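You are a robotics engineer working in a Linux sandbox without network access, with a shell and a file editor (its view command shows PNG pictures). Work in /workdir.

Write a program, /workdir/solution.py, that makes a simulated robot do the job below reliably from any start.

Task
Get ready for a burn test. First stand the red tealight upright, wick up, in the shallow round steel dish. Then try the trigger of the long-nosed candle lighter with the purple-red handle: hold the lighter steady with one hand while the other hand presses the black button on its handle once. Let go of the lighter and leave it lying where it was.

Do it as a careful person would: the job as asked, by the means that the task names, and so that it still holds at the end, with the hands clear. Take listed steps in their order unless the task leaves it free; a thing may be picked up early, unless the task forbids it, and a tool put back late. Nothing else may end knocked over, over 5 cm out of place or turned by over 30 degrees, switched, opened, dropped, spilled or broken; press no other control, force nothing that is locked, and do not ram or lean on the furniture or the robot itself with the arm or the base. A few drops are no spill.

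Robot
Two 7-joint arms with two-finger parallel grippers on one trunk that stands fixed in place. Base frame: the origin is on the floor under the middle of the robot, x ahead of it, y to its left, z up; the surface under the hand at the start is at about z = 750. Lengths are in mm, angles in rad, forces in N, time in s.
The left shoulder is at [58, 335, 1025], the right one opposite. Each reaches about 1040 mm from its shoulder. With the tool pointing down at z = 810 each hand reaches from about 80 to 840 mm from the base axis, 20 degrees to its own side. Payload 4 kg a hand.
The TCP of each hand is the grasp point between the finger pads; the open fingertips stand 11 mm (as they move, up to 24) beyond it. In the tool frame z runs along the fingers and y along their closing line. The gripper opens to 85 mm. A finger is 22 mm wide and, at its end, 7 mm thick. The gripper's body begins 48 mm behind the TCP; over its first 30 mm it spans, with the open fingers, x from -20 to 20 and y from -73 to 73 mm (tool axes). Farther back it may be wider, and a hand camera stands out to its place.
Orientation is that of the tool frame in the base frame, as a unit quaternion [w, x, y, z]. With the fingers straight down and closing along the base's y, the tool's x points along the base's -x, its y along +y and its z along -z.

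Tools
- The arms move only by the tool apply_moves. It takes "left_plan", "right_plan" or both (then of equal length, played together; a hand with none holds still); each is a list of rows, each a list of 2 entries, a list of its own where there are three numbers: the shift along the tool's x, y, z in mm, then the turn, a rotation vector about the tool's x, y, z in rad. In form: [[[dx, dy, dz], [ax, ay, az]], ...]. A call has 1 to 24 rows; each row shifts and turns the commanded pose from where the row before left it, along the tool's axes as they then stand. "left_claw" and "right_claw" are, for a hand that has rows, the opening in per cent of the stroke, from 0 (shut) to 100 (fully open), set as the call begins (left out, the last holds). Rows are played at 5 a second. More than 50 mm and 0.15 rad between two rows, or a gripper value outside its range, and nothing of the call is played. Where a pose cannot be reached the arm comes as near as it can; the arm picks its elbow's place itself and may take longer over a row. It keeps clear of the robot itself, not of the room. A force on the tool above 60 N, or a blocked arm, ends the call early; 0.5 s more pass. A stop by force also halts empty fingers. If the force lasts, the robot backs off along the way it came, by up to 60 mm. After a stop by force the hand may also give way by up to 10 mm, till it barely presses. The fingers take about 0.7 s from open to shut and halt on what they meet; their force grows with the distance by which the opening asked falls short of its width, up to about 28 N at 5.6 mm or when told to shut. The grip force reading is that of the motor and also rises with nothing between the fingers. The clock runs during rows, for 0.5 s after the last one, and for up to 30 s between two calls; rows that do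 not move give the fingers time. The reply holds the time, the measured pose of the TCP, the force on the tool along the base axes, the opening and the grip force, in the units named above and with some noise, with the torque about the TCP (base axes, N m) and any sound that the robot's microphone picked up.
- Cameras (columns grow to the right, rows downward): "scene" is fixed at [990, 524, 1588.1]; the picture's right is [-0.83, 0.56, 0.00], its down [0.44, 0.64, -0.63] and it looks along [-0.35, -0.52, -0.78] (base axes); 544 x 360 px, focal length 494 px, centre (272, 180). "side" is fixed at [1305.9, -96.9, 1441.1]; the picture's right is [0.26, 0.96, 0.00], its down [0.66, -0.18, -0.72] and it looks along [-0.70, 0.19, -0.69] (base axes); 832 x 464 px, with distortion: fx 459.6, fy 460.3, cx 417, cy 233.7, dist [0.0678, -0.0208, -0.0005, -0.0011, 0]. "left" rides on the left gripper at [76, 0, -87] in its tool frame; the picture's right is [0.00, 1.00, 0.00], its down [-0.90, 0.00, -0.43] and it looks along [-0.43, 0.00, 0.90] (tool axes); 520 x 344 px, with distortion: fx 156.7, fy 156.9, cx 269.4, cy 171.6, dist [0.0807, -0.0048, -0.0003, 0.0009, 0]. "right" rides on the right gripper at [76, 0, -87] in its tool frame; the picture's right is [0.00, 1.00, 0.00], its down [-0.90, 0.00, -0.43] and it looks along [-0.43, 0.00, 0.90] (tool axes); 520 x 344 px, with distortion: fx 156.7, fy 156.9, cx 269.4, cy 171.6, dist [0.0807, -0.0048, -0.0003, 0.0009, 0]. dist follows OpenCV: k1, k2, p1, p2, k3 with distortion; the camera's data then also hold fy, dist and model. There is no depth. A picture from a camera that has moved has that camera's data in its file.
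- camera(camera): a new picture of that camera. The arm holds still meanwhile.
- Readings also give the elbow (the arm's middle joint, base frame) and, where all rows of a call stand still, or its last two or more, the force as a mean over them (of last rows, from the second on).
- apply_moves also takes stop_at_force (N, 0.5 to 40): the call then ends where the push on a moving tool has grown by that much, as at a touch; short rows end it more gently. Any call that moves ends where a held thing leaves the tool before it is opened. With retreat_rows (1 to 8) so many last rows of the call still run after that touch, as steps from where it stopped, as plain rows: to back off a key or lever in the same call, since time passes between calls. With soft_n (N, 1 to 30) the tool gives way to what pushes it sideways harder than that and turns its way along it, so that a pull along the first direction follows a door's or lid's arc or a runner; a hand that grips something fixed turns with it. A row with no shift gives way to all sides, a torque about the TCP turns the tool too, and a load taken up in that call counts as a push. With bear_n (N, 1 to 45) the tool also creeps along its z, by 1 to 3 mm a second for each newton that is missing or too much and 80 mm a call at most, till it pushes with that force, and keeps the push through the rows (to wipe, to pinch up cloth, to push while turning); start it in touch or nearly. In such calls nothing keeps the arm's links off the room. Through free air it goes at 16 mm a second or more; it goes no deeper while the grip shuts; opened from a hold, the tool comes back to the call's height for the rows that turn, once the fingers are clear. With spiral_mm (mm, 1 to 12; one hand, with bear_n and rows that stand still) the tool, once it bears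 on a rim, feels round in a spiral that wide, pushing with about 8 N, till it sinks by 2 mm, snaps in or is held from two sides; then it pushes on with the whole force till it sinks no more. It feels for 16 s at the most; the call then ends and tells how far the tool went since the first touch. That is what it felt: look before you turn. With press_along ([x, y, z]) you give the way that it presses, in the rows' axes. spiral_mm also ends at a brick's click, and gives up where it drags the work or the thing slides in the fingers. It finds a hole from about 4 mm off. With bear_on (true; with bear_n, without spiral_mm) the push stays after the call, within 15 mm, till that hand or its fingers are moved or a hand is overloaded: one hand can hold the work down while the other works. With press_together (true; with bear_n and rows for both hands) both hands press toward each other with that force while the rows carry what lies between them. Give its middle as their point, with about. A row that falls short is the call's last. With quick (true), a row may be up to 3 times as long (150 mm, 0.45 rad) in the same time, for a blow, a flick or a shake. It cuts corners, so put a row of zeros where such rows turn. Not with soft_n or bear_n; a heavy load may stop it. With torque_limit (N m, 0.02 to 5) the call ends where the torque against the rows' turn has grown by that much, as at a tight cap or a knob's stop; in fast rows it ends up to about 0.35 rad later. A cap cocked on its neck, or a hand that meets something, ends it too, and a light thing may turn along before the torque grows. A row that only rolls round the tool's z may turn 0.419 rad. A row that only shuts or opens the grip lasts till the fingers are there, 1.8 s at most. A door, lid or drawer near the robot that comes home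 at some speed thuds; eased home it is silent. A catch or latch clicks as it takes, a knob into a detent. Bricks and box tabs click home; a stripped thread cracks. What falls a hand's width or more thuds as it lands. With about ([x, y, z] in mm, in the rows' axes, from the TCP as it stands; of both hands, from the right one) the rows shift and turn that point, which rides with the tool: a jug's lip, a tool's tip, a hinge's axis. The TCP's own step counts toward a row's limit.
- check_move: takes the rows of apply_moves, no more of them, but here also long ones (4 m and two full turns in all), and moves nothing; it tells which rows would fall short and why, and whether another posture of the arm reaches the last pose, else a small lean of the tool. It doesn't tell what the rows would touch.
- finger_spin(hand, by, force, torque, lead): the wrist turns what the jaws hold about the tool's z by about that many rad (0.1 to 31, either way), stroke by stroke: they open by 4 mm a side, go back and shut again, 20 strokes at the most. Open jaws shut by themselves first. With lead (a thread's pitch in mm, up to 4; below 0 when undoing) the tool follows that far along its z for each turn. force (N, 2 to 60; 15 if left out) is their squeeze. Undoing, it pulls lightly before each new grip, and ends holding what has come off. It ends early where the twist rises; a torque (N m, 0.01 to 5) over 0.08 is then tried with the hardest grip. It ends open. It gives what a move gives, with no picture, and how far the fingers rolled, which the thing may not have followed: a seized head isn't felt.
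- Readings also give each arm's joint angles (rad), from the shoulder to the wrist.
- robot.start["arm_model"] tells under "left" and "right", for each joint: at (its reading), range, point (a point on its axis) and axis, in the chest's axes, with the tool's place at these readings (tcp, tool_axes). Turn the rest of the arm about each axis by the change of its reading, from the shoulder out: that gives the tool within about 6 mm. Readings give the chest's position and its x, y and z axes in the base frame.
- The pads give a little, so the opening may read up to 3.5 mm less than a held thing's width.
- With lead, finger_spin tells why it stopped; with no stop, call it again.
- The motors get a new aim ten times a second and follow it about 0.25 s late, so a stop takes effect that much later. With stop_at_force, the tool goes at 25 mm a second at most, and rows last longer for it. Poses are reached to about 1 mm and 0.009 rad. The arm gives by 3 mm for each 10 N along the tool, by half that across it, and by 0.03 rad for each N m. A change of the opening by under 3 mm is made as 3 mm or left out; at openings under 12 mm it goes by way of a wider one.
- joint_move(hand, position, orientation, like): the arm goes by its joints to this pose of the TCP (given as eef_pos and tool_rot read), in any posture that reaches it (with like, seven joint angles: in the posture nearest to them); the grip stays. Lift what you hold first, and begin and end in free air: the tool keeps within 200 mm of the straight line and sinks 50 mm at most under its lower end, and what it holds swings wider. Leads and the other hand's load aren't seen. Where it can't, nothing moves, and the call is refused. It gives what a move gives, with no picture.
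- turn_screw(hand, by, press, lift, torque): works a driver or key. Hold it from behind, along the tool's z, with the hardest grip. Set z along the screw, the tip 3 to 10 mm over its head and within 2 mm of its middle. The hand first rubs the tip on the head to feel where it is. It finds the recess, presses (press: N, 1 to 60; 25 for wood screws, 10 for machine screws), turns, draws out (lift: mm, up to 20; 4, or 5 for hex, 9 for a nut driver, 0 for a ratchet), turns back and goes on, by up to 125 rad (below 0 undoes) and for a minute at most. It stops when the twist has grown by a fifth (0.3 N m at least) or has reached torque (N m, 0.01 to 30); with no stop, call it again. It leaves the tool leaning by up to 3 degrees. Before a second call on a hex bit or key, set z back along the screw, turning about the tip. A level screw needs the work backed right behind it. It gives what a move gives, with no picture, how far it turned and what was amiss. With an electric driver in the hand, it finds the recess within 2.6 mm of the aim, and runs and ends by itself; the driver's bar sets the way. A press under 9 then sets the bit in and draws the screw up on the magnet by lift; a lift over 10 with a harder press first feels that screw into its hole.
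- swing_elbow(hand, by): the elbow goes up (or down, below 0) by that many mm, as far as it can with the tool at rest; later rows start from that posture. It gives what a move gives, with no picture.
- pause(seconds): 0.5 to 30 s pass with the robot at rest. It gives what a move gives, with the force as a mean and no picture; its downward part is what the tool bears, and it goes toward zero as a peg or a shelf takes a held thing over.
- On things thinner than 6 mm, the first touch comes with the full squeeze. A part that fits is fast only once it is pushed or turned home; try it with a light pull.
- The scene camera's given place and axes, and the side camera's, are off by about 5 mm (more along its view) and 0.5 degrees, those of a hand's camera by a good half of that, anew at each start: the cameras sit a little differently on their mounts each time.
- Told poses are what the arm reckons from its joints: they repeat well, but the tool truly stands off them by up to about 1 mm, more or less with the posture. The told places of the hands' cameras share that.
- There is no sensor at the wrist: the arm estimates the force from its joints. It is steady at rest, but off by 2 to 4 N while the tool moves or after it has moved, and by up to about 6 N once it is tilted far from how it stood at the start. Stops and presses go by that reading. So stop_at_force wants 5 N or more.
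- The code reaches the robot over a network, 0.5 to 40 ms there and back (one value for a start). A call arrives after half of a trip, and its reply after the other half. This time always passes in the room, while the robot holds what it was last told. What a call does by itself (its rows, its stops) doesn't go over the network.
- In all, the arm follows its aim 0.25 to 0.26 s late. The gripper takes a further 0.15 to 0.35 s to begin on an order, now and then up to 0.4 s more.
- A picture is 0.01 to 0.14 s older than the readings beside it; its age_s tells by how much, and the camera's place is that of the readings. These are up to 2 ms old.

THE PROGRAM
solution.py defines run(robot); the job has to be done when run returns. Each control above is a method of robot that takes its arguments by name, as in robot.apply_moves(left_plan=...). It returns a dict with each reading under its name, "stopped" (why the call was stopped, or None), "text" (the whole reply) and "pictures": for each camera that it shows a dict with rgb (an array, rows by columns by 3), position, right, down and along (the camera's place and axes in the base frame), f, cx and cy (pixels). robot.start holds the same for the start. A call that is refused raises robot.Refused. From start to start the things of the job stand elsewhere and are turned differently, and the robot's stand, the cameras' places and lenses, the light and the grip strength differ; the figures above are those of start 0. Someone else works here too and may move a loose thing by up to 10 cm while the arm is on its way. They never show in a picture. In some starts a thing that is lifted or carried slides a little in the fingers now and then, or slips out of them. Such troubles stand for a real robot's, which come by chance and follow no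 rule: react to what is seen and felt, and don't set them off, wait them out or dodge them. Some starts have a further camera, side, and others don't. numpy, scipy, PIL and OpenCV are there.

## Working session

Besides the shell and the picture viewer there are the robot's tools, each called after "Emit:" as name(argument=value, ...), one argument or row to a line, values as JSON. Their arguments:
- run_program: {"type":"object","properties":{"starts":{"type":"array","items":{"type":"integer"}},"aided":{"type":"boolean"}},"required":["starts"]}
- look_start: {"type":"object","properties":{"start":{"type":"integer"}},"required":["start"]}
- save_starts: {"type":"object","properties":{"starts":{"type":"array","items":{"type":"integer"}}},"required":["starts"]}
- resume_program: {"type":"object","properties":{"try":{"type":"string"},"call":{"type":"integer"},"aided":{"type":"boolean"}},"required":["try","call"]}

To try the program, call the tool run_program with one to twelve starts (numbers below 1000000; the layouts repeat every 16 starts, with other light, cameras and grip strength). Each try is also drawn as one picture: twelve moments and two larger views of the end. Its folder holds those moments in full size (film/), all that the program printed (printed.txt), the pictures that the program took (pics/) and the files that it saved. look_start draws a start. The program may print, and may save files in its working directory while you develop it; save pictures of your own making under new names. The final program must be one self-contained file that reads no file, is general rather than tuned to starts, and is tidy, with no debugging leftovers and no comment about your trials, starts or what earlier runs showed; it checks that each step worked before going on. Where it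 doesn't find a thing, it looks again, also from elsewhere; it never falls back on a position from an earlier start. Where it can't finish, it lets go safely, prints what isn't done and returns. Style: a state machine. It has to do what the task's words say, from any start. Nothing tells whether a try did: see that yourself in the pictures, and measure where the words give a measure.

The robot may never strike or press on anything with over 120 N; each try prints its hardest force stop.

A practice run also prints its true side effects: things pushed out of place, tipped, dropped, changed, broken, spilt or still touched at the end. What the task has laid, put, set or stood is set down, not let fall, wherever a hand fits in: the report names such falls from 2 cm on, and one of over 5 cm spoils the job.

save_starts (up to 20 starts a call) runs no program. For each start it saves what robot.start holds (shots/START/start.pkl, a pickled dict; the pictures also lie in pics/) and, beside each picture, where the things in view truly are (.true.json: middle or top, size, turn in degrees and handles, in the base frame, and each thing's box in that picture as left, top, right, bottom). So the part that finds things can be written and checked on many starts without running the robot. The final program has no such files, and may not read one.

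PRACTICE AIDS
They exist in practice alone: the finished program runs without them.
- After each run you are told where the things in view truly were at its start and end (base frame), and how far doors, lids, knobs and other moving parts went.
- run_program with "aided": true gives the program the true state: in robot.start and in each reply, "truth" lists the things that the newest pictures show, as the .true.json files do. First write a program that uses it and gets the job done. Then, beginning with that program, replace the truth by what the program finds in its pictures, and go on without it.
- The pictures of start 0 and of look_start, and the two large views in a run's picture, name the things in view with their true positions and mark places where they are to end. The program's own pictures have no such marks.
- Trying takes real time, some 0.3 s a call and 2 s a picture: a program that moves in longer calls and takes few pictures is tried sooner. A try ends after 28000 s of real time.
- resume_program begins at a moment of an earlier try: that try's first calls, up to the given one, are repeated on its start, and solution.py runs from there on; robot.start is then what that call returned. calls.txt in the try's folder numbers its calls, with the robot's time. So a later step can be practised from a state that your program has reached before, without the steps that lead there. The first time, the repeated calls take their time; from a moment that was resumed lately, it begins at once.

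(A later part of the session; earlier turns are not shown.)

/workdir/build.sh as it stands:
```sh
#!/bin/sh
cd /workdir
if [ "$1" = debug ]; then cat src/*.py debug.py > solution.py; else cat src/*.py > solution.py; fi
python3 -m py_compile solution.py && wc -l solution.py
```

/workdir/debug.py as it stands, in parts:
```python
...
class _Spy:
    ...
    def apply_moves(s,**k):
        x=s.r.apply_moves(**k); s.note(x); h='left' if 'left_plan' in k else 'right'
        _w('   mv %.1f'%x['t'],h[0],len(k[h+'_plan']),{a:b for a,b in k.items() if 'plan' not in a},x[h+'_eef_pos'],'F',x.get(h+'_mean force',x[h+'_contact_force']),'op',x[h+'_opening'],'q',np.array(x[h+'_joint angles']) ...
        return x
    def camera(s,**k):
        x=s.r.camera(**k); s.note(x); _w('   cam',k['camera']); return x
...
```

```bash
cd /workdir && sed -n 80,130p src/4_job.py; cat src/2_see.py
```

```text
        """Move until something is touched; gives the way that is left."""
        self.play(hand, goals, step, stop_at_force=force)
        return float(np.linalg.norm(self.pose(hand).pos - goals[-1].pos))


# ---------------------------------------------------------------- the job

State = Enum("State", """PARK SURVEY SEARCH
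                         REACH_TEALIGHT GRIP_TEALIGHT CARRY_TEALIGHT STAND_TEALIGHT CHECK_TEALIGHT
                         REACH_LIGHTER GRIP_LIGHTER SHIFT_LIGHTER REACH_BUTTON PRESS_BUTTON RELEASE_LIGHTER
                         RECOVER DONE GIVEN_UP""")

MOST_VISITS, MOST_SETBACKS = 14, 10
CARRY_HEIGHT = 40.0                 # of the tealight's foot: just over the lighter's button
PRESS_STEP, HARDEST_PRESS = 3.0, 46.0


def sharpest(sightings):
    best = cheapest(sightings, lambda seen: seen.blur / seen.quality ** 2)
    return best and best.what


def plainest(sightings):
    best = cheapest(sightings, lambda seen: 0.06 * seen.blur - seen.quality)
    return best and best.what


class Job:
    """The state machine. Each state is the method of its name, which gives the next state."""

    def __init__(self, robot):
        self.rig, self.troubles = Rig(robot), (Setback, robot.Refused)
        self.visits = Counter()
        self.views = []                                 # the pictures that tell what stands where
        self.tealight = self.dish = self.lighter = None
        self.aim = self.press = self.goal = None        # for the step in hand
        self.failed = []                                # the aims with which a step has failed
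        self.held = None                                # the width of what the aim's hand holds
        self.home = None                                # where the lighter lay when it was first taken
        self.stood = self.pressed = self.clicked = False

    def run(self):
        state = State.PARK
        while state not in (State.DONE, State.GIVEN_UP):
            self.visits[state] += 1
            try:
                require(state is State.RECOVER or self.visits[state] <= MOST_VISITS, "tried too often")
                state = getattr(self, state.name.lower())()
            except self.troubles as trouble:
                print(f"{state.name}: {trouble}")
                self.failed += [aim for aim in [self.press or self.aim] if aim]


# ---------------------------------------------------------------- seeing

# Edges of one side of the open gripper that the hand's own camera sees, in the tool frame.
GRIPPER_EDGES = np.array([
    [(-11, 42.6, -22), (-11, 42.6, 7)], [(-9, 42.6, 9), (9, 42.6, 9)],
    [(11, 43.5, 8.7), (11, 48.5, 8.7)], [(7, 55.7, -22), (7, 55.7, 0)],
    [(11, 0, -50.7), (11, 7, -49)], [(11, 7, -49), (11, 14, -49)],
    [(11, 15.5, -52), (11, 21, -55.5)], [(11, 23, -55.7), (11, 31, -45)],
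    [(11, 53, -28.3), (11, 57, -33)], [(11, 66, -33.7), (11, 72, -34)],
    [(11, 75, -39), (11, 74, -50)]])

RED, PURPLE = (-16, 22), (-65, -6)                          # hues of the wax and of the handle

Sighting = namedtuple("Sighting", "what quality blur")      # blur: mm to a pixel at the thing


class View:
    """A picture with its camera's geometry and a mask of what the robot itself hides."""

    def __init__(self, picture, shift=0.0, bodies=()):
        self.origin = np.array(picture["position"]) + shift
        self.axes = np.array([picture["right"], picture["down"], picture["along"]])
        self.focal = np.array([picture["f"], picture.get("fy", picture["f"])])
        self.centre = np.array([picture["cx"], picture["cy"]]) - 0.5
        self.dist = np.array(picture.get("dist", np.zeros(5)), float)

        rgb = picture["rgb"].astype(np.float32) / 255
        high, low = rgb.max(2), rgb.min(2)
        neutral = rgb[(high - low < 0.2 * high) & (high > 0.12) & (high < 0.95)]
        if len(neutral):
            rgb /= np.median(neutral / neutral[:, 1:2], axis=0)
        self.rgb = cv2.GaussianBlur(rgb, (0, 0), 0.6)
        self.light = np.log(self.rgb.mean(2) + 0.08)
        r, g, b = cv2.split(self.rgb)
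        self.red = r - g - 1.5 * np.maximum(g - b, 0)
        self.pink = self.red / (r + 0.15)
        r, g, b = cv2.split(cv2.GaussianBlur(rgb, (0, 0), 1.0))
        self.hue = 60 * (g - b) / np.maximum(r - np.minimum(g, b), 0.01)
        self.colourful = np.ptp(self.rgb, axis=2) / (self.rgb.max(2) + 0.1)
        self.free = self.unhidden(bodies)

    def unhidden(self, bodies):
        clouds = []
        corners = lattice(*[(-0.75, 0.75)] * 3).reshape(-1, 3)
        for body in bodies:
            parts, balls = body.shape.parts, list(zip(body.balls, body.radii))
            if np.linalg.norm(self.origin - body.pose.pos) < 150:
                parts, balls = parts[:-3], []
            clouds += [body.pose.place(part) for part in parts]
            clouds += [centre + corners * radius for centre, radius in balls]
        mask = np.ones(self.light.shape, np.float32)
        for cloud in clouds:
            cloud = cloud[(cloud - self.origin) @ self.axes[2] > 10]
            if len(cloud) > 2:
                cv2.fillConvexPoly(mask, cv2.convexHull(self.project(cloud).astype(np.int32)), 0)
        return cv2.erode(mask, np.ones((5, 5)), borderValue=0)

    def project(self, points):
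        local = (points - self.origin) @ self.axes.T
        flat = np.clip(local[..., :2] / np.maximum(local[..., 2:], 1e-3), -1.9, 1.9)
        x, y = flat[..., 0], flat[..., 1]
        k1, k2, p1, p2, k3 = self.dist
        r2 = x * x + y * y
        gain = 1 + r2 * (k1 + r2 * (k2 + r2 * k3))
        return np.stack([x * gain + 2 * p1 * x * y + p2 * (r2 + 2 * x * x),
                         y * gain + 2 * p2 * x * y + p1 * (r2 + 2 * y * y)], -1) * self.focal + self.centre

    def onto(self, pixels, height):
        """Where the pixels' rays meet a level plane."""
        flat = ((pixels - self.centre) / self.focal).reshape(-1, 1, 2)
        flat = cv2.undistortPointsIter(flat, np.eye(3), self.dist, None, None, (3, 20, 1e-6))[:, 0]
        rays = np.c_[flat, np.ones(len(flat))] @ self.axes
        return self.origin + rays * (height - self.origin[2]) / np.minimum(rays[:, 2:], -1e-3)

    def read(self, image, pixels):
        return ndimage.map_coordinates(image, [pixels[..., 1], pixels[..., 0]], order=1)

    def sample(self, image, points):
        return self.read(image, self.project(points))

    def blur_at(self, point):
        return float(np.linalg.norm(point - self.origin) / self.focal[0])

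    def outlines(self, lowest_hue, highest_hue):
        """The outline of each reddish patch of such a hue, as sub-pixel points."""
        mask = (self.pink > 0.11) & (self.hue > lowest_hue) & (self.hue < highest_hue)
        labels, _ = ndimage.label(ndimage.binary_closing(mask))
        for label, box in enumerate(ndimage.find_objects(labels), 1):
            box = tuple(slice(max(s.start - 4, 0), s.stop + 4) for s in box)
            patch = labels[box] == label
            if patch.sum() < 20:
                continue
            core = ndimage.binary_erosion(patch & (self.pink[box] > 0.5 * np.median(self.pink[box][patch])))
            if not core.any():
                continue
            away, inner = ndimage.distance_transform_edt(~core, return_indices=True)
            share = np.minimum(self.red[box] / self.red[box][tuple(inner)], 1) * (away < 4)
            fine = cv2.resize(share, None, fx=3, fy=3) > 0.5
            contours, _ = cv2.findContours(fine.astype(np.uint8), cv2.RETR_LIST, cv2.CHAIN_APPROX_NONE)
            if contours:
                points = (np.vstack(contours)[:, 0] - 1) / 3 + [box[1].start, box[0].start]
                yield points[::len(points) // 200 + 1]


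def in_area(point):
    return bool(np.all(point[:2] > AREA[0]) and np.all(point[:2] < AREA[1]))


def outside(pixels, cloud):
    """Signed distance of pixels from the convex outline of a projected solid."""
    hull = cloud[cv2.convexHull(cloud.astype(np.float32), returnPoints=False)[:, 0]]
    edge = np.roll(hull, -1, 0) - hull
    return ((pixels[:, None] - hull) * unit(np.c_[edge[:, 1], -edge[:, 0]] + 1e-9)).sum(2).max(1)


def mount_error(picture, pose):
    """How far a hand's camera sits from its told place, from how it sees the open gripper."""
    view = View(picture)
    edges = pose.place(np.vstack([GRIPPER_EDGES, GRIPPER_EDGES * [1, -1, 1]]))
    slope = np.dstack([cv2.Sobel(view.light, -1, 1, 0), cv2.Sobel(view.light, -1, 0, 1)]) / 8
    courses = unit(view.project(edges[:, 1]) - view.project(edges[:, 0]))
    contrasts = [np.tanh(np.abs(slope @ [y, -x]) / 0.08) for x, y in courses]
    best = np.zeros(3)
    for span, count in ((13, 27), (1.5, 13)):
        shifts = best + lattice(*[np.linspace(-span, span, count)] * 3).reshape(-1, 3)
        scores = np.mean([view.sample(contrast, np.linspace(a, b, 6) - shifts[:, None]).mean(1)
                          for contrast, (a, b) in zip(contrasts, edges)], 0)
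        best = shifts[scores.argmax()]
    return best @ pose.rot, float(scores.max())


def tealights_in(view, foot=TABLE):
    """Red discs that face up, as the face of a tealight that stands at that height does."""
    found, radius = [], TEALIGHT_WIDTH / 2
    for pixels in view.outlines(*RED):
        rim = view.onto(pixels, foot + TEALIGHT_FACE)[:, :2]
        middle = np.r_[rim.mean(0), foot]
        if not in_area(middle) or not 25 < np.ptp(rim, axis=0).max() < 55:
            continue
        blur = view.blur_at(middle)
        fit = least_squares(
            lambda p: np.r_[np.linalg.norm(rim - p[:2], axis=1) - p[2], p[2] - radius],
            [*middle[:2], radius], loss="cauchy", f_scale=0.6 * blur)
        spokes = (rim - fit.x[:2])[np.abs(fit.fun[:-1]) < max(1.5, 0.8 * blur)]
        sectors = np.floor(np.arctan2(spokes[:, 1], spokes[:, 0]) * 8 / np.pi)
        quality = len(set(sectors)) / 16
        if quality > 0.5 and abs(fit.x[2] - radius) < 2 + 0.7 * blur:
            found.append(Sighting(np.r_[fit.x[:2], foot], quality, blur))
    return found


def rounded_box(low, high, radius):
    steps = [s for s in itertools.product((-1, 0, 1), repeat=3) if any(s)]
    return np.array([np.where(np.greater(corner, 0), np.subtract(high, radius), np.add(low, radius))
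                     + radius * unit(step)
                     for corner in itertools.product((-1, 1), repeat=3)
                     for step in steps if min(np.multiply(step, corner)) >= 0])


HANDLE = rounded_box((BUTT, -HANDLE_WIDTH / 2, 0), (FRONT, HANDLE_WIDTH / 2, HANDLE_HEIGHT), 6)
BUTTON = np.vstack([ring(BUTTON_RADIUS, HANDLE_HEIGHT), ring(BUTTON_RADIUS, BUTTON_TOP)])


def fit_lighter(view, pixels, guess):
    """Fit the outline of the handle, less that of its button, to purple outline points."""
    def misfit(p):
        pose = Lighter(np.r_[p[:2], TABLE], p[2] / 100).pose()
        return np.maximum(outside(pixels, view.project(pose.place(HANDLE))),
                          -outside(pixels, view.project(pose.place(BUTTON))))

    values, blur = np.r_[guess.foot[:2], guess.yaw * 100], view.blur_at(guess.foot)
    tolerance = max(1.3, 2.0 / blur)
    for softness in (2 * tolerance, 0.6 * tolerance):
        fit = least_squares(misfit, values, loss="cauchy", f_scale=softness, max_nfev=25)
        values = fit.x
    lighter = Lighter(np.r_[values[:2], TABLE], wrapped(values[2] / 100))
    return Sighting(lighter, float(np.mean(np.abs(fit.fun) < tolerance)), blur)


def lighters_in(view):
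    """Purple handles that are seen whole, each with the gap that its black button leaves."""
    found = []
    for pixels in view.outlines(*PURPLE):
        plan = view.onto(pixels, TABLE + 0.6 * HANDLE_HEIGHT)[:, :2]
        centre, sides, angle = cv2.minAreaRect(plan.astype(np.float32))
        middle = np.r_[centre, TABLE]
        if not (in_area(middle) and 85 < max(sides) < 170 and 14 < min(sides) < 70):
            continue
        axis = np.radians(angle) + (np.pi / 2 if sides[1] > sides[0] else 0)
        fits = [fit_lighter(view, pixels, Lighter(middle - heading(yaw) * (BUTT + FRONT) / 2, yaw))
                for yaw in (axis, axis + np.pi)]
        spots = np.array([fit.what.at(0, BUTTON_TOP - 2) for fit in fits])
        purple = view.sample(view.red, spots)
        best = fits[purple.argmin()]
        if best.quality > 0.6 and purple.min() < 0.6 * purple.max() and view.sample(view.free, spots).min() > 0.5:
            found.append(best)
    return found


def lighter_near(view, guess):
    """Refine a known place of the lighter, of which the hands may hide a part."""
    pixels = np.vstack([np.empty((0, 2)), *view.outlines(*PURPLE)])
    handle = view.project(guess.pose().place(HANDLE))
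    pixels = pixels[(outside(pixels, handle) < 12) & (view.read(view.free, pixels) > 0.5)]
    if len(pixels) < 40:
        return None
    fit = fit_lighter(view, pixels, guess)
    spots = np.array([fit.what.at(0, BUTTON_TOP - 2), fit.what.at(12, HANDLE_HEIGHT), fit.what.at(-12, HANDLE_HEIGHT)])
    purple = view.sample(view.red, spots)
    return fit if fit.quality > 0.6 and purple[0] < 0.4 * purple[1:].max() else None


def dish_in(view, around=None):
    """The best grey disc of the dish's size with a sharp rim, anywhere or around a point."""
    low, high = np.array(AREA) if around is None else (around[:2] - 200, around[:2] + 200)
    cell = 3.0 if around is None else 2.0
    plan = lattice(np.arange(low[0], high[0], cell), np.arange(low[1], high[1], cell), [TABLE + DISH_RIM])[:, :, 0]
    pixels = view.project(plan)
    free = (view.read(view.free, pixels) > 0.99).astype(np.float32)
    slope = np.dstack(np.gradient(cv2.GaussianBlur(view.read(view.light, pixels), (0, 0), 1.0))) / cell
    steep = np.linalg.norm(slope, axis=2)
    slope /= steep[..., None] + 1e-6
    strength = np.tanh(steep / 0.03) * free

    # An edge counts for the rim as far as it faces the middle: cos of twice the angle between.
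    reach = int(DISH_RADIUS / cell) + 4
    spokes = lattice(*[np.arange(-reach, reach + 1) * cell] * 2)
    radius, twice = np.linalg.norm(spokes, axis=2), 2 * np.arctan2(spokes[..., 1], spokes[..., 0])
    rim, floor = np.exp(-0.5 * ((radius - DISH_RADIUS) / 2) ** 2), radius < DISH_RADIUS - 6

    def gather(image, kernel, total):
        return cv2.filter2D(image.astype(np.float32), -1, (kernel / total).astype(np.float32),
                            borderType=cv2.BORDER_CONSTANT)

    facing = (gather(strength * (slope[..., 0] ** 2 - slope[..., 1] ** 2), rim * np.cos(twice), rim.sum())
              + gather(strength * 2 * slope[..., 0] * slope[..., 1], rim * np.sin(twice), rim.sum()))
    coloured = (view.read(view.colourful, pixels) > 0.2) & (view.read(view.pink, pixels) < 0.05)
    scores = (facing / np.maximum(gather(free, rim, rim.sum()), 0.7)
              - gather(coloured * free, floor, floor.sum()))
    best = np.unravel_index(scores.argmax(), scores.shape)
    middle = np.r_[plan[best][:2], TABLE + DISH_FLOOR]
    return [Sighting(middle, float(scores[best]), view.blur_at(middle))] if scores[best] > 0.4 else []


class Relief:
    """Heights over the table. Space is taken where no view sees bare table through it."""

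    CELL, LEVELS = 5.0, np.arange(5.0, 80.0, 10.0)

    def __init__(self, views):
        self.plan = lattice(*[np.arange(a, b, self.CELL) for a, b in zip(*AREA)], [TABLE])[:, :, 0]
        space = self.plan + UP * self.LEVELS[:, None, None, None]
        taken, empty = np.zeros(space.shape[:3], bool), np.zeros(space.shape[:3], bool)
        for view in views:
            pixels = view.project(self.plan)
            seen = view.read(view.free, pixels) > 0.99
            light = view.read(view.light, pixels)
            usual = cv2.medianBlur(np.uint8(np.clip(light + 2.8, 0, 3) * 85), 25) / 85 - 2.8
            things = seen & ((view.read(view.colourful, pixels) > 0.17) | (np.abs(light - usual) > 0.45))
            things = ndimage.binary_opening(things, np.ones((3, 3)))
            things = ndimage.binary_erosion(ndimage.binary_dilation(things, iterations=4), iterations=2)
            behind = view.origin + (space - view.origin) * (view.origin[2] - TABLE) / (view.origin[2] - space[..., 2:])
            taken |= self.lookup(things, behind)
            empty |= self.lookup(seen & ~things, behind)
        self.height = 10.0 * np.cumprod(taken & ~empty, axis=0).sum(0)

    def lookup(self, grid, points):
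        cells = np.round((points[..., :2] - AREA[0]) / self.CELL).astype(int)
        inside = np.all((cells >= 0) & (cells < grid.shape), axis=-1)
        cells = np.where(inside[..., None], cells, 0)
        return grid[cells[..., 0], cells[..., 1]] * inside

    def paint(self, a, b, radius, height):
        """Give a known thing, all within the radius of the segment a-b, its true height."""
        self.height[off_segment(self.plan[..., :2], a[:2], b[:2]) < radius] = height

    def intrusion(self, points, margin=0.0):
        """How deep the points reach into what stands on the table, with a margin over it."""
        height = self.lookup(self.height, points)
        return float(np.max((TABLE + height + margin - points[..., 2]) * (height > 0), initial=0.0))

    def closeness(self, points):
        """A cost that grows as the points come near to what stands on the table."""
        around = np.vstack([points + offset for offset in ring(10.0, 0.0, 6)])
        touching = self.intrusion(points, 3)
        return (touching > 0) + touching / 30 + self.intrusion(around, 8) / 100
```

```bash
cd /workdir && ls runs; grep -h -A8 "^GRIP_TEALIGHT" runs/00[5-7]*/log.txt | grep -E "claw" | cut -c1-170; cat runs/007_start11/calls.txt | head -30
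```

```text
002_start12
003_start12
004_start0
004_start1
004_start13
004_start2
004_start3
004_start4
004_start5
004_start7
004_start8
004_start9
005_start0
005_start8
006_start1
006_start13
006_start3
006_start8
007_start11
007_start12
007_start4
007_start9
   mv 44.0 r 1 {'right_claw': 30.58823529411765} [638.0, 287.7, 777.1] F [0.56, 2.17, -1.13] op 36.8 q [ 1.03  1.2   0.36  0.97 -0.18  0.35 -0.29]   
   mv 86.7 r 1 {'right_claw': 30.58823529411765} [749.0, 108.0, 777.9] F [1.16, 0.58, -0.37] op 36.8 q [ 0.93  1.29  0.52  0.77  0.14  0.74 -1.15]   
   mv 43.5 l 1 {'left_claw': 30.58823529411765} [609.9, 149.4, 775.4] F [0.08, -0.19, 1.69] op 36.4 q [ 0.21  0.93 -0.2   1.33  0.2   0.91 -0.12]   
   mv 73.0 r 1 {'right_claw': 30.58823529411765} [853.0, -4.6, 778.0] F [0.06, -0.14, 0.56] op 36.4 q [ 0.48  1.25  0.12  0.72  0.13  0.61 -0.41]   
   mv 44.5 l 1 {'left_claw': 30.58823529411765} [867.4, 188.7, 778.3] F [0.62, 2.45, 0.19] op 36.5 q [ 0.4   1.13  0.33  1.11 -0.12  0.26 -0.33]   
   mv 44.5 r 1 {'right_claw': 30.58823529411765} [675.7, 65.1, 777.0] F [2.27, 1.5, -0.38] op 37.0 q [ 1.14  1.12  0.68  1.5  -0.1   0.07 -0.8 ]   
   mv 72.5 r 1 {'right_claw': 30.58823529411765} [663.8, 114.0, 777.6] F [-1.09, -0.14, 0.1] op 37.2 q [ 0.43  1.18 -0.4   0.84  0.25  0.9   0.47]   
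   mv 45.6 r 1 {'right_claw': 30.58823529411765} [803.9, 184.7, 777.1] F [0.98, 1.75, 1.55] op 34.4 q [ 0.81  1.34  0.44  0.71 -0.18  0.38 -0.37]   
   mv 41.7 r 1 {'right_claw': 30.58823529411765} [559.1, 99.7, 777.6] F [0.08, 1.95, -0.47] op 36.4 q [ 0.83  0.96  0.24  1.25 -0.28  0.76  0.19]   
   mv 41.3 r 1 {'right_claw': 30.58823529411765} [855.3, 149.0, 776.3] F [1.01, 0.0, 0.11] op 37.2 q [ 0.36  1.41 -0.38  0.62 -0.14  0.31  0.67]   
   mv 85.0 r 1 {'right_claw': 30.58823529411765} [869.3, 146.6, 776.8] F [-0.77, 0.5, 3.19] op 36.4 q [ 0.56  1.38  0.11  0.64 -0.31  0.23  0.23]   
1 6.2 s apply_moves
2 11.1 s apply_moves
3 16.5 s apply_moves
4 21.6 s apply_moves
5 21.6 s camera
6 21.7 s camera
7 21.8 s camera
8 21.8 s camera
9 23.9 s apply_moves
10 28.7 s apply_moves
11 33.2 s apply_moves
12 37.7 s apply_moves
13 37.7 s camera
14 42.3 s apply_moves
15 42.3 s camera
16 43.4 s apply_moves
17 45.6 s apply_moves
18 50.9 s apply_moves
19 50.9 s camera
20 52.6 s apply_moves
21 52.6 s camera
22 56.6 s apply_moves
23 57.9 s apply_moves
24 60.5 s apply_moves
25 60.5 s camera
26 66.6 s apply_moves
27 71.9 s apply_moves
28 71.9 s camera
29 72.0 s camera
30 72.0 s camera
```

```bash
cd /workdir && ls runs/007_start11; cat runs/007_start11/log.txt | cut -c1-230 | sed -n 10,45p; cp solution.py keep_debug_007.py
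cat > solution.py <<'EOF'
def run(robot):
    S=[[0,0,0],[0,0,0]]
    print(robot.start['right_opening'], robot.start['right_grasp_force'])
    for w in (46,43,40,37,34,31):
        r=robot.apply_moves(right_plan=[S],right_claw=w/0.85)
        print(w,r['t'],r['right_opening'],r['right_grasp_force'],r['stopped'],r.get('heard'))
        r=robot.pause(seconds=1)
        print('  ',r['t'],r['right_opening'],r['right_grasp_force'])
        if w==37: print(r['text'])
        if w==37: break
    for k in range(3):
        r=robot.apply_moves(right_plan=[[[0,0,-10],[0,0,0]],S,S])
        print('  up',r['t'],r['right_opening'],r['right_grasp_force'],r['stopped'],[ (t['name'],t.get('centre')) for t in r.get('truth',[]) if t['name']=='tealight'])
    r=robot.camera(camera='right')
    print([ (t) for t in r.get('truth',[]) if t['name']=='tealight'])
EOF
```

```text
calls.txt
film
film.png
log.txt
looks.pkl
pics
printed.txt
solution.py
   cam left
   cam side
  => REACH_TEALIGHT 0.5s  T[ 2.79 -0.05] D[ 8. -5.] L[3.7  0.39] 0.4   
REACH_TEALIGHT
   mv 23.9 r 1 {'right_claw': 68.23529411764706} [559.6, -370.2, 1019.7] F [0.71, 2.35, 2.13] op 58.0 q [-0.53  0.19 -0.28  1.97 -0.6   0.5   1.03]   
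   mv 28.7 r 20 {} [682.2, -255.4, 969.4] F [0.2, 1.6, 1.9] op 58.4 q [ 0.    0.5  -0.06  1.62 -0.26  0.5   0.47]   
   mv 33.2 r 20 {} [771.5, -60.5, 905.8] F [0.9, 1.7, 1.7] op 58.4 q [ 0.49  0.82  0.19  1.27 -0.15  0.44  0.05]   
   mv 37.7 r 20 {} [766.2, 169.7, 849.0] F [1.67, 1.87, 1.32] op 58.4 q [ 0.87  1.13  0.44  0.97 -0.17  0.33 -0.33]   
   cam right
  => GRIP_TEALIGHT 0.8s  T[-0.48  0.07] D[ 8. -5.] L[3.7  0.39] 0.4 ('right', array([0.36, 0.8 , 0.  , 0.  ]))  
GRIP_TEALIGHT
   mv 42.3 r 20 {'stop_at_force': 8.0} [803.5, 183.8, 776.6] F [0.4, 2.47, 2.29] op 58.4 q [ 0.81  1.33  0.43  0.71 -0.18  0.38 -0.36]   
   cam right
   mv 43.4 r 3 {'stop_at_force': 8.0} [804.0, 184.7, 776.8] F [1.0, 1.86, 1.47] op 58.4 q [ 0.81  1.34  0.45  0.71 -0.18  0.38 -0.37]   
   mv 45.6 r 1 {'right_claw': 30.58823529411765} [803.9, 184.7, 777.1] F [0.98, 1.75, 1.55] op 34.4 q [ 0.81  1.34  0.44  0.71 -0.18  0.38 -0.37]   
  => CARRY_TEALIGHT 0.1s  T[-0.07  0.33] D[ 8. -5.] L[3.7  0.39] 0.4   
CARRY_TEALIGHT
   mv 50.9 r 23 {} [815.5, -91.6, 816.7] F [0.75, 2.59, 0.89] op 34.0 q [ 0.63  1.03  0.43  1.35 -0.18  0.07 -0.33]   
   cam right
  => STAND_TEALIGHT 0.3s  T[-12.07 279.33] D[-2.  1.] L[3.7  0.39] 0.4 ('right', array([0.04, 0.8 , 0.  , 0.  ]))  
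STAND_TEALIGHT
   mv 52.6 r 6 {} [856.5, -83.5, 801.7] F [0.35, 1.79, 1.62] op 34.0 q [ 0.58  1.13  0.42  1.15 -0.18  0.15 -0.33]   
   cam right
   mv 56.6 r 17 {'stop_at_force': 6} [855.7, -83.7, 781.3] F [1.66, 1.32, 2.61] op 34.0 q [ 0.58  1.16  0.42  1.15 -0.19  0.12 -0.34]   
   mv 57.9 r 1 {'right_claw': 63.52941176470588} [855.8, -83.7, 780.0] F [1.62, 1.39, 2.05] op 53.6 q [ 0.58  1.16  0.41  1.15 -0.18  0.13 -0.33]   
   mv 60.5 r 10 {} [812.5, -85.6, 852.1] F [1.56, 1.65, 2.38] op 53.6 q [ 0.64  0.97  0.44  1.34 -0.16  0.14 -0.32]   
  => CHECK_TEALIGHT 0.1s  T[1. 1.] D[-2.  1.] L[3.7  0.39] 0.4   
CHECK_TEALIGHT
   cam right
  => PARK 0.1s  T[-0.57  0.26] D[-2.  1.] L[3.7  0.39] 0.4   
PARK
   mv 66.6 r 24 {} [706.7, -310.0, 935.0] F [0.4, 1.9, 1.6] op 53.6 q [-0.06  0.56 -0.07  1.67 -0.15  0.31  0.18]   
   mv 71.9 r 24 {} [559.7, -369.6, 1018.3] F [0.79, 2.34, 1.14] op 53.6 q [-0.82  0.23 -0.62  1.97 -0.45  0.46  0.89]   
  => SURVEY 0.8s  T[-0.57  0.26] D[-2.  1.] L[3.7  0.39] 0.4   
SURVEY
   cam scene
```

Emit:
resume_program(
  try="007_start11",
  call=16,
  aided=true,
)

```text
start 11: the program ran to its end; ended at 58 s after 12 calls; force stops 0; side effects: red light is still touched; picture: runs/008_start11/film.png
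truly, at the start (base frame, mm): tealight middle [812.0, 187.0, 757.0], turned 0.0 degrees; burn dish top [867.0, -84.0, 754.0], turned 162.0 degrees; candle lighter middle [601.0, 139.0, 763.0], turned -98.0 degrees; lighter button middle [603.0, 156.0, 779.0], slid to -0.0 (shut 0.0, open 3.0); spent tealight cup middle [780.0, 119.0, 757.0], turned -90.0 degrees; open box left side flap middle [837.0, 346.0, 755.0], turned to 7.0 degrees (shut 90.0, open 0.0); open box left corner flap middle [868.0, 231.0, 786.0], turned to 2.0 degrees (shut 90.0, open 0.0); steel test dish middle [867.0, -84.0, 757.0], turned 162.0 degrees
truly, at the end (base frame, mm): tealight middle [792.0, 179.0, 778.0], turned 0.0 degrees; burn dish top [867.0, -84.0, 754.0], turned 162.0 degrees; candle lighter middle [601.0, 139.0, 763.0], turned -98.0 degrees; lighter button middle [603.0, 156.0, 779.0], slid to -0.0 (shut 0.0, open 3.0); spent tealight cup middle [780.0, 119.0, 757.0], turned -90.0 degrees; open box left corner flap middle [868.0, 231.0, 786.0], turned to 2.0 degrees (shut 90.0, open 0.0); candle pack middle [916.0, 160.0, 760.0], turned 0.0 degrees; candle pack middle [913.0, 79.0, 760.0], turned 2.0 degrees; open box left side flap middle [837.0, 346.0, 755.0], turned to 7.0 degrees (shut 90.0, open 0.0); open box back wall middle [969.0, 234.0, 751.0], turned to 0.0 degrees (shut 90.0, open 0.0); open cardboard box middle [969.0, 114.0, 785.0], turned 0.0 degrees; candle pack middle [1020.0, 157.0, 760.0], turned 0.0 degrees; candle pack middle [1011.0, 79.0, 760.0], turned 0.0 degrees; open box lid middle [969.0, 349.0, 751.0], turned to -0.0 degrees (shut 90.0, open 0.0); open box right corner flap middle [1048.0, 222.0, 786.0], turned to 42.0 degrees (shut 90.0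, open 0.0); steel test dish middle [867.0, -84.0, 757.0], turned 162.0 degrees
truly, parts that move: lighter button slides from 0 (shut) to 3 (open) mm: -0 at the start, -0 to -0 on the way, -0 at the end; open box left side flap turns from 90 (shut) to 0 (open) degrees: 7 at the start, 7 to 7 on the way, 7 at the end; open box left corner flap turns from 90 (shut) to 0 (open) degrees: 2 at the start, 2 to 2 on the way, 2 at the end; second blank locking flap turns from 90 (shut) to 0 (open) degrees: -0 at the start, -0 to -0 on the way, -0 at the end; top blank locking flap turns from 90 (shut) to 0 (open) degrees: -0 at the start, -0 to -0 on the way, -0 at the end; bottom blank locking flap turns from 90 (shut) to 0 (open) degrees: -0 at the start, -0 to -0 on the way, -0 at the end; third blank locking flap turns from 90 (shut) to 0 (open) degrees: -0 at the start, -0 to -0 on the way, -0 at the end; bottom blank rim fold turns from 90 (shut) to 0 (open) degrees: -0 at the start, -0 to -0 on the way, -0 at the end
58.4 0.1
46 44.5 46.0 0.0 None None
   46.0 46.0 0.0
43 47.3 43.2 0.2 None None
   48.8 43.2 0.0
40 50.0 40.0 0.0 None None
   51.5 40.0 0.1
37 52.7 37.6 0.4 None None
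   54.2 37.6 0.9
t: 54.2
left_eef_pos: [559.8, 370.2, 1020.2]
left_tool_rot: [0.045, 0.937, -0.144, 0.316]
left_contact_force: [1.6, 0.7, -2.9]
left_mean force: [1.59, 0.72, -2.94]
left_moment: [-0.24, -0.1, -0.04]
left_opening: 85.2
left_grasp_force: 0.0
left_joint angles: [-0.707, 0.206, -0.492, 1.969, -0.508, 0.476, 0.951]
left_elbow: [119.1, 389.1, 1437.1]
right_eef_pos: [804.2, 185.1, 776.7]
right_tool_rot: [-0.069, 0.906, 0.165, 0.385]
right_contact_force: [1.1, 1.6, 1.5]
right_mean force: [1.09, 1.78, 1.35]
right_moment: [-0.32, 0.4, -0.18]
right_opening: 37.6
right_grasp_force: 0.9
right_joint angles: [0.812, 1.339, 0.445, 0.709, -0.183, 0.38, -0.37]
right_elbow: [346.0, -36.0, 1119.1]
chest position: [0.1, -0.1, 1025.0]
chest axes: [[1.0, 0.0, 0.0], [0.0, 1.0, 0.0], [0.0, 0.0, 1.0]]
  up 55.3 37.6 0.5 None [('tealight', [805.0, 184.0, 764.0])]
  up 56.4 37.6 0.4 None [('tealight', [798.0, 181.0, 772.0])]
  up 57.5 37.6 0.4 None [('tealight', [792.0, 179.0, 778.0])]
[{'name': 'tealight', 'centre': [792.0, 179.0, 778.0], 'size': [38.0, 38.0, 15.0], 'yaw': 0.0, 'tilt': 0, 'foot_top_z': [771.0, 786.0]}]
```

```bash
cd /workdir && cat > solution.py <<'EOF'
def run(robot):
    S=[[0,0,0],[0,0,0]]
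    for w in (38,37.5,37,36.5,36,35.5,35,34.5,34):
        r=robot.apply_moves(right_plan=[S],right_claw=46/0.85)
        r=robot.apply_moves(right_plan=[S],right_claw=w/0.85)
        print(w,r['t'],r['right_opening'],r['right_grasp_force'],r['stopped'],r.get('heard'),end=' | ')
        r=robot.pause(seconds=1)
        print('  ',r['t'],r['right_opening'],r['right_grasp_force'])
    r=robot.apply_moves(right_plan=[S],right_claw=55/0.85)
EOF
```

```text
(no output)
```

Emit:
resume_program(
  try="007_start11",
  call=16,
  aided=true,
)

```text
start 11: the program ran to its end; ended at 77 s after 28 calls; force stops 0; side effects: none; picture: runs/009_start11/film.png
truly, at the start (base frame, mm): tealight middle [812.0, 187.0, 757.0], turned 0.0 degrees; burn dish top [867.0, -84.0, 754.0], turned 162.0 degrees; candle lighter middle [601.0, 139.0, 763.0], turned -98.0 degrees; lighter button middle [603.0, 156.0, 779.0], slid to -0.0 (shut 0.0, open 3.0); spent tealight cup middle [780.0, 119.0, 757.0], turned -90.0 degrees; open box left side flap middle [837.0, 346.0, 755.0], turned to 7.0 degrees (shut 90.0, open 0.0); open box left corner flap middle [868.0, 231.0, 786.0], turned to 2.0 degrees (shut 90.0, open 0.0); steel test dish middle [867.0, -84.0, 757.0], turned 162.0 degrees
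truly, at the end (base frame, mm): tealight middle [812.0, 187.0, 757.0], turned 0.0 degrees; burn dish top [867.0, -84.0, 754.0], turned 162.0 degrees; candle lighter middle [601.0, 139.0, 763.0], turned -98.0 degrees; lighter button middle [603.0, 156.0, 779.0], slid to -0.0 (shut 0.0, open 3.0); spent tealight cup middle [780.0, 119.0, 757.0], turned -90.0 degrees; open box left corner flap middle [868.0, 231.0, 786.0], turned to 2.0 degrees (shut 90.0, open 0.0); candle pack middle [916.0, 160.0, 760.0], turned 0.0 degrees; candle pack middle [913.0, 79.0, 760.0], turned 2.0 degrees; open box left side flap middle [837.0, 346.0, 755.0], turned to 7.0 degrees (shut 90.0, open 0.0); open box back wall middle [969.0, 234.0, 751.0], turned to 0.0 degrees (shut 90.0, open 0.0); open cardboard box middle [969.0, 114.0, 785.0], turned 0.0 degrees; candle pack middle [1020.0, 157.0, 760.0], turned 0.0 degrees; candle pack middle [1011.0, 79.0, 760.0], turned 0.0 degrees; open box lid middle [969.0, 349.0, 751.0], turned to -0.0 degrees (shut 90.0, open 0.0); open box right corner flap middle [1048.0, 222.0, 786.0], turned to 42.0 degrees (shut 90.0, open 0.0); steel test dish middle [867.0, -84.0, 757.0], turned 162.0 degrees
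truly, parts that move: lighter button slides from 0 (shut) to 3 (open) mm: -0 at the start, -0 to -0 on the way, -0 at the end; open box left side flap turns from 90 (shut) to 0 (open) degrees: 7 at the start, 7 to 7 on the way, 7 at the end; open box left corner flap turns from 90 (shut) to 0 (open) degrees: 2 at the start, 2 to 2 on the way, 2 at the end; open box back wall turns from 90 (shut) to 0 (open) degrees: 0 at the start, 0 to 0 on the way, 0 at the end; open box lid turns from 90 (shut) to 0 (open) degrees: -0 at the start, -0 to -0 on the way, -0 at the end; open box right corner flap turns from 90 (shut) to 0 (open) degrees: 42 at the start, 42 to 42 on the way, 42 at the end
38 45.7 38.0 0.0 None None |    47.2 38.0 0.2
37.5 49.2 37.6 0.5 None None |    50.7 37.6 0.7
37 52.7 37.6 0.5 None None |    54.2 37.6 0.0
36.5 56.4 37.2 2.5 None None |    57.9 37.2 2.5
36 60.1 37.2 3.4 None None |    61.7 37.2 3.2
35.5 63.9 37.2 13.0 None None |    65.4 37.2 4.2
35 67.4 37.2 6.5 None None |    68.9 37.2 6.5
34.5 71.1 37.2 7.5 None None |    72.6 37.2 7.1
34 74.8 37.2 10.0 None None |    76.3 37.2 10.4
```

```bash
cd /workdir && grep -nE "^   (mv|cam)|^[A-Z]" runs/007_start11/log.txt | awk '{ if ($0 ~ /:   (mv|cam)/) n++; print n, substr($0,1,150)}' | sed -n 38,90p
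cat > solution.py <<'EOF'
def run(robot):
    S=[[0,0,0],[0,0,0]]
    h='left' if abs(robot.start['left_opening']-48)<2 else 'right'
    for w in (24,23,22,21,20,19,18,17):
        r=robot.apply_moves(**{h+'_plan':[S],h+'_claw':32/0.85})
        r=robot.apply_moves(**{h+'_plan':[S],h+'_claw':w/0.85})
        print(w,r['t'],r[h+'_opening'],r[h+'_grasp_force'],r['stopped'],r.get('heard'),end=' | ')
        r=robot.pause(seconds=1)
        print('  ',r['t'],r[h+'_opening'],r[h+'_grasp_force'])
    r=robot.apply_moves(**{h+'_plan':[S],h+'_claw':42/0.85})
EOF
```

```text
29 46:   cam right
30 47:   cam left
31 48:   cam side
31 50:REACH_LIGHTER
32 51:   mv 74.4 l 1 {'left_claw': 56.470588235294116} [559.6, 370.3, 1020.3] F [0.99, 0.6, -2.55] op 48.4 q [-0.71  0.21 -0.49  1.97 -0.51  0.48  0.95] 
32 53:RECOVER
32 54:PARK
32 57:SURVEY
33 58:   cam scene
34 59:   cam right
35 60:   cam left
36 61:   cam side
36 63:REACH_LIGHTER
37 64:   mv 82.1 l 23 {} [613.0, 306.7, 954.0] F [1.5, 0.5, -0.4] op 48.4 q [-0.36  0.54 -0.2   1.6  -0.53  0.86 -0.12]   
38 65:   mv 87.0 l 22 {} [620.0, 255.0, 863.2] F [0.63, 0.24, -0.75] op 48.4 q [-0.1   0.85  0.04  1.28 -0.55  1.2  -1.06]   
39 66:   cam left
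39 68:GRIP_LIGHTER
40 69:   mv 91.6 l 20 {'stop_at_force': 8.0} [612.2, 227.7, 780.8] F [0.07, 0.23, -0.31] op 48.4 q [-0.06  0.95  0.02  1.37 -0.58  1.01 -0.99]   
41 70:   cam left
42 71:   mv 92.8 l 3 {'stop_at_force': 8.0} [613.2, 227.5, 780.5] F [0.69, -0.95, -0.85] op 48.4 q [-0.06  0.95  0.02  1.36 -0.58  1.02 -1.01]   
43 72:   mv 94.2 l 1 {'left_claw': 14.117647058823529} [613.3, 227.4, 780.6] F [0.67, -1.21, -0.76] op 24.0 q [-0.06  0.95  0.02  1.36 -0.58  1.02 -1.01]
43 74:REACH_BUTTON
44 75:   mv 95.9 r 1 {'right_claw': 0.0} [559.8, -369.6, 1018.2] F [0.03, 1.28, 1.98] op 0.0 q [-0.81  0.23 -0.62  1.97 -0.45  0.46  0.89]   
45 76:   mv 100.1 r 17 {} [632.5, -201.8, 999.5] F [-0.2, 1.5, 1.6] op 0.0 q [-0.28  0.47 -0.48  1.63 -0.19  0.63  0.51]   
46 77:   mv 103.9 r 16 {} [639.0, -18.3, 946.0] F [0.9, 2.1, 1.0] op 0.0 q [ 0.23  0.69 -0.31  1.31  0.01  0.8   0.19]   
47 78:   mv 107.7 r 16 {} [587.8, 141.5, 893.7] F [0.5, 0.57, 0.98] op 0.0 q [ 0.66  0.88 -0.16  1.04  0.16  0.93 -0.08]   
48 79:   cam right
48 81:PRESS_BUTTON
49 82:   mv 112.0 r 19 {'stop_at_force': 8.0} [600.6, 153.3, 814.4] F [0.36, 1.66, 0.43] op 0.0 q [ 0.66  1.01 -0.15  1.03  0.17  0.81 -0.08]   
50 83:   mv 113.1 r 3 {} [601.9, 153.0, 813.0] F [-0.4, 1.56, 0.27] op 0.0 q [ 0.66  1.01 -0.15  1.04  0.17  0.8  -0.09]   
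51 84:   mv 114.3 r 3 {} [601.9, 153.4, 810.0] F [0.11, 1.8, 1.69] op 0.0 q [ 0.66  1.01 -0.15  1.04  0.17  0.79 -0.09]   
52 85:   mv 116.1 r 3 {} [602.0, 153.5, 808.0] F [-0.08, 1.38, 1.95] op 0.0 q [ 0.66  1.01 -0.15  1.05  0.17  0.78 -0.09]   
53 86:   mv 117.2 r 3 {} [602.3, 153.7, 807.8] F [-1.07, 0.34, 6.41] op 0.0 q [ 0.66  1.01 -0.15  1.05  0.17  0.78 -0.09]   
54 87:   mv 118.3 r 3 {} [602.4, 153.5, 806.9] F [-0.97, 0.53, 8.79] op 0.0 q [ 0.66  1.01 -0.14  1.05  0.17  0.78 -0.09]   ('btn', 0.6)
55 88:   mv 119.5 r 3 {} [602.4, 153.8, 806.1] F [-1.95, -0.63, 11.02] op 0.0 q [ 0.66  1.02 -0.14  1.05  0.17  0.77 -0.09]   ('btn', 1.2)
56 89:   mv 120.6 r 3 {} [602.5, 153.8, 805.5] F [-2.93, -1.81, 14.61] op 0.0 q [ 0.66  1.02 -0.14  1.05  0.17  0.77 -0.09]  click ('btn', 1.9)
57 90:   mv 121.7 r 3 {} [602.9, 154.5, 804.3] F [-7.55, -4.99, 24.14] op 0.0 q [ 0.66  1.02 -0.14  1.05  0.17  0.76 -0.09]   ('btn', 3.0)
58 91:   mv 124.2 r 6 {} [601.7, 153.4, 825.9] F [0.57, 1.48, 1.24] op 0.0 q [ 0.66  0.99 -0.15  1.03  0.17  0.82 -0.09]   
59 92:   mv 126.3 r 8 {} [588.6, 142.6, 895.4] F [0.78, 2.04, 1.1] op 0.0 q [ 0.66  0.88 -0.16  1.04  0.15  0.94 -0.08]   
60 93:   mv 131.7 r 23 {} [635.8, -138.2, 978.3] F [0.5, 1.9, -0.6] op 0.0 q [-0.06  0.54 -0.38  1.52 -0.1   0.71  0.4 ]   
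61 94:   mv 136.8 r 23 {} [560.8, -369.7, 1021.1] F [0.57, 1.72, 2.18] op 0.0 q [-0.76  0.22 -0.56  1.96 -0.47  0.48  0.91]   
61 96:RELEASE_LIGHTER
62 97:   mv 138.1 l 1 {'left_claw': 47.05882352941176} [613.1, 227.5, 780.6] F [1.21, -0.3, -0.11] op 40.0 q [-0.06  0.95  0.02  1.36 -0.58  1.02 -1.01] 
63 98:   mv 140.6 l 10 {} [617.6, 255.3, 864.1] F [0.54, 0.31, -1.05] op 40.0 q [-0.09  0.84  0.05  1.28 -0.54  1.21 -1.06]   
63 100:PARK
64 101:   mv 146.4 l 22 {} [608.5, 313.2, 958.9] F [0.8, 0.0, -1.5] op 40.0 q [-0.38  0.5  -0.22  1.65 -0.51  0.81  0.  ]   
65 102:   mv 151.3 l 22 {} [560.0, 370.4, 1019.5] F [1.75, -0.39, -1.52] op 40.0 q [-0.69  0.21 -0.47  1.97 -0.52  0.48  0.95]   
65 104:SURVEY
66 105:   cam scene
67 106:   cam right
68 107:   cam left
69 108:   cam side
```

Emit:
resume_program(
  try="007_start11",
  call=42,
)

```text
start 11: the program ran to its end; ended at 125 s after 25 calls; force stops 0; side effects: red light broken; picture: runs/010_start11/film.png
truly, at the start (base frame, mm): tealight middle [812.0, 187.0, 757.0], turned 0.0 degrees; burn dish top [867.0, -84.0, 754.0], turned 162.0 degrees; candle lighter middle [601.0, 139.0, 763.0], turned -98.0 degrees; lighter button middle [603.0, 156.0, 779.0], slid to -0.0 (shut 0.0, open 3.0); spent tealight cup middle [780.0, 119.0, 757.0], turned -90.0 degrees; open box left side flap middle [837.0, 346.0, 755.0], turned to 7.0 degrees (shut 90.0, open 0.0); open box left corner flap middle [868.0, 231.0, 786.0], turned to 2.0 degrees (shut 90.0, open 0.0); steel test dish middle [867.0, -84.0, 757.0], turned 162.0 degrees
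truly, at the end (base frame, mm): tealight middle [864.0, -84.0, 761.0], turned -12.0 degrees; burn dish top [867.0, -84.0, 754.0], turned 162.0 degrees; candle lighter middle [601.0, 139.0, 763.0], turned -98.0 degrees; lighter button middle [604.0, 155.0, 779.0], slid to -0.0 (shut 0.0, open 3.0); spent tealight cup middle [780.0, 119.0, 757.0], turned -90.0 degrees; open box left corner flap middle [868.0, 231.0, 786.0], turned to 2.0 degrees (shut 90.0, open 0.0); open box left side flap middle [837.0, 346.0, 755.0], turned to 7.0 degrees (shut 90.0, open 0.0); candle pack middle [916.0, 160.0, 760.0], turned 0.0 degrees; candle pack middle [913.0, 79.0, 760.0], turned 2.0 degrees; open box back wall middle [969.0, 234.0, 751.0], turned to 0.0 degrees (shut 90.0, open 0.0); open box lid middle [969.0, 349.0, 751.0], turned to -0.0 degrees (shut 90.0, open 0.0); open cardboard box middle [969.0, 114.0, 785.0], turned 0.0 degrees; third blank locking flap middle [855.0, -345.0, 755.0], turned to -0.0 degrees (shut 90.0, open 0.0); bottom blank locking flap middle [851.0, -345.0, 751.0], turned to -0.0 degrees (shut 90.0, open 0.0); second blank locking flap middle [853.0, -341.0, 753.0], turned to -0.0 degrees (shut 90.0, open 0.0); top blank locking flap middle [857.0, -343.0, 757.0], turned to -0.0 degrees (shut 90.0, open 0.0)
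truly, parts that move: lighter button slides from 0 (shut) to 3 (open) mm: -0 at the start, -0 to -0 on the way, -0 at the end; open box left side flap turns from 90 (shut) to 0 (open) degrees: 7 at the start, 7 to 7 on the way, 7 at the end; open box left corner flap turns from 90 (shut) to 0 (open) degrees: 2 at the start, 2 to 2 on the way, 2 at the end; open box back wall turns from 90 (shut) to 0 (open) degrees: 0 at the start, 0 to 0 on the way, 0 at the end; open box lid turns from 90 (shut) to 0 (open) degrees: -0 at the start, -0 to -0 on the way, -0 at the end; open box right corner flap turns from 90 (shut) to 0 (open) degrees: 42 at the start, 42 to 42 on the way, 42 at the end; bottom blank left front corner flap turns from 90 (shut) to 0 (open) degrees: 0 at the start, 0 to 0 on the way, 0 at the end; second blank left front corner flap turns from 90 (shut) to 0 (open) degrees: 0 at the start, 0 to 0 on the way, 0 at the end
24 94.9 24.4 0.1 None None |    96.4 24.4 0.1
23 98.6 24.0 2.1 None None |    100.1 24.0 2.5
22 102.3 24.0 17.4 None None |    103.8 24.0 16.8
21 106.2 24.0 17.2 None None |    107.7 24.0 17.7
20 110.0 24.0 17.9 None None |    111.5 24.0 17.7
19 114.0 24.0 18.0 None None |    115.5 24.0 18.8
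18 118.2 24.0 22.7 None None |    119.7 24.0 22.5
17 122.2 24.0 26.1 None None |    123.7 24.0 26.3
```

```bash
cd /workdir && cat replay.py rp.py t_plan.py; ./build.sh
```

```text
"""Recompute the sightings of all looks of the given runs and compare them with the truth (aided runs)."""
exec(open('rp.py').read())
def looks(d):
    start,M=pickle.load(open(f'runs/{d}/looks.pkl','rb'));arms={h:Arm(h,start) for h in HANDS}
    files=[f.split('/')[-1][:-4] for f in sorted(glob.glob(f'runs/{d}/pics/*.png')) if '/000_' not in f]
    for m,n in zip(M,files):
        p=load(d,n);c=m['camera'];B=bodies(m['reading'],arms)
        v=View(p,quatR(m['reading'][c+'_tool_rot'])@m['mounts'][c] if c in HANDS else 0,B);v.pic=p
        yield n,m,v
if __name__=='__main__':
  for d in sys.argv[2:]:
    for n,m,v in looks(d):
        T=m['truth'];st=m['state'];o=''
        if not any(k in st for k in sys.argv[1].split(',')): continue
        if st in('survey','search'): o=report(v,T)
        if st in('reach_tealight','grip_tealight','check_tealight'): o+=''.join(' T(%.1f q%.2f)'%(distance(f.what,T['tealight']['centre']),f.quality) for f in tealights_in(v,T['tealight']['foot_top_z'][0]))
        if st in('carry_tealight','stand_tealight','check_tealight'): o+=''.join(' D(%.1f q%.2f)'%(distance(f.what,T['burn dish']['top']),f.quality) for f in dish_in(v,m['dish']))
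        if st in('reach_lighter','grip_lighter','reach_button'):
            for tag,fs in (('L',lighters_in(v)),('N',[f for f in [lighter_near(v,Lighter(*m['lighter']))] if f])):
                o+=''.join(' %s(%.1f %.0f q%.2f)'%(tag,distance(f.what.foot,T['lighter button']['centre']),np.degrees(wrapped(f.what.yaw-np.radians(T['candle lighter']['yaw']))),f.quality) for f in fs)
        print(d[4:],n,st,o)
exec(open('t_see.py').read().split("if __name__")[0])
import glob
from PIL import Image
np.set_printoptions(precision=2,suppress=True,linewidth=150)
CAMAX=np.array([[0,1,0],[-0.9032,0,-0.4292],[-0.4292,0,0.9032]])
def load(d,n):
    f=glob.glob(f'runs/{d}/pics/{n}*.png')[0];p=json.load(open(f[:-3]+'json'));p['rgb']=np.array(Image.open(f).convert('RGB'));return p
def toolpose(p):
    A=np.array([p['right'],p['down'],p['along']]);R=Rotation.from_matrix(A.T@CAMAX).as_matrix();return Pose(np.array(p['position'])-R@[76,0,-87],R)
S0=pickle.load(open('shots/0/start.pkl','rb'))
def view(d,n,hand,opening):
    p0=load(d,'000_'+hand);sh=mount_error(p0,toolpose(p0))[0];p=load(d,n);pose=toolpose(p)
    v=View(p,pose.rot@sh,[Body(pose,Shape(opening),Arm(hand,S0).inverse([pose])[1][0])]);v.pic=p;return v
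def draw(v,fits=(),box=(150,400,60,320)):
    im=cv2.resize(v.pic['rgb'],None,fx=4,fy=4,interpolation=cv2.INTER_CUBIC)
    for px in v.outlines(-65,22):
        for p in px: cv2.circle(im,tuple(np.int32(p*4+1.5)),1,(0,255,0),-1)
    for f in fits:
        for S in (HANDLE,BUTTON): cv2.polylines(im,[cv2.convexHull(np.int32(v.project(f.pose().place(S))*4+1.5))],True,(0,255,255),1)
    cs,_=cv2.findContours(cv2.resize(v.free,None,fx=4,fy=4).astype(np.uint8),cv2.RETR_LIST,cv2.CHAIN_APPROX_NONE)
    cv2.polylines(im,cs,True,(255,0,0),1)
    return im[box[2]*4:box[3]*4,box[0]*4:box[1]*4]
exec(open('t_see.py').read().split("if __name__")[0]+open('src/3_plan.py').read()+open('src/4_job.py').read())
np.set_printoptions(precision=2,suppress=True,linewidth=150)
class Fake:
    Refused=KeyError
def job(i):
    s=pickle.load(open(f'shots/{i}/start.pkl','rb'));T=truth(i);f=Fake();f.start=s;j=Job(f)
    j.views=[View(s['pictures'][c],0,bodies(s,j.rig.arms)) for c in s['pictures']]
    j.tealight=np.r_[T['tealight']['centre'][:2],750];j.dish=np.array(T['burn dish']['top']);j.lighter=Lighter(np.r_[T['lighter button']['centre'][:2],750],np.radians(T['candle lighter']['yaw']))
    return j
for i in map(int,sys.argv[1:]):
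    j=job(i);P=j.planner('tealight');g=P.tealight_grip(j.tealight,j.dish)
    o=f'{i:2d} '+' '.join(str(j.way_to(h,PARKS[h]) is not None)[0] for h in HANDS)
    if g:
        d=P.set_down(g,j.dish);w=P.tealight_way(g.hand,g.on_tealight(j.tealight).withdrawn(40),d.on_tealight(j.dish).withdrawn(36))
        o+=' %s lean %.1f az %.2f>%.2f way %d '%(g.hand[0],g.lean,g.azimuth,d.azimuth,len(w))
    j.tealight=j.dish;P=j.planner('lighter');t=time.time();h=P.lighter_hold(j.lighter,1.5)
    if not h:
        e=P.easier_place(j.lighter)
        if e: g=P.lighter_grip(j.lighter,e);o+='| shift %s %.0f by %s %s lift %.0f'%(e.foot[:2],np.degrees(e.yaw),g.hand,np.array(g[1:]),P.lighter_lift(j.lighter,e));h=P.lighter_hold(e,1.5)
    if h: o+='| hold %s %s'%(h.hand,np.array(h[1:]))
    print(o,'%.1fs'%(time.time()-t),flush=True)
1168 solution.py
```

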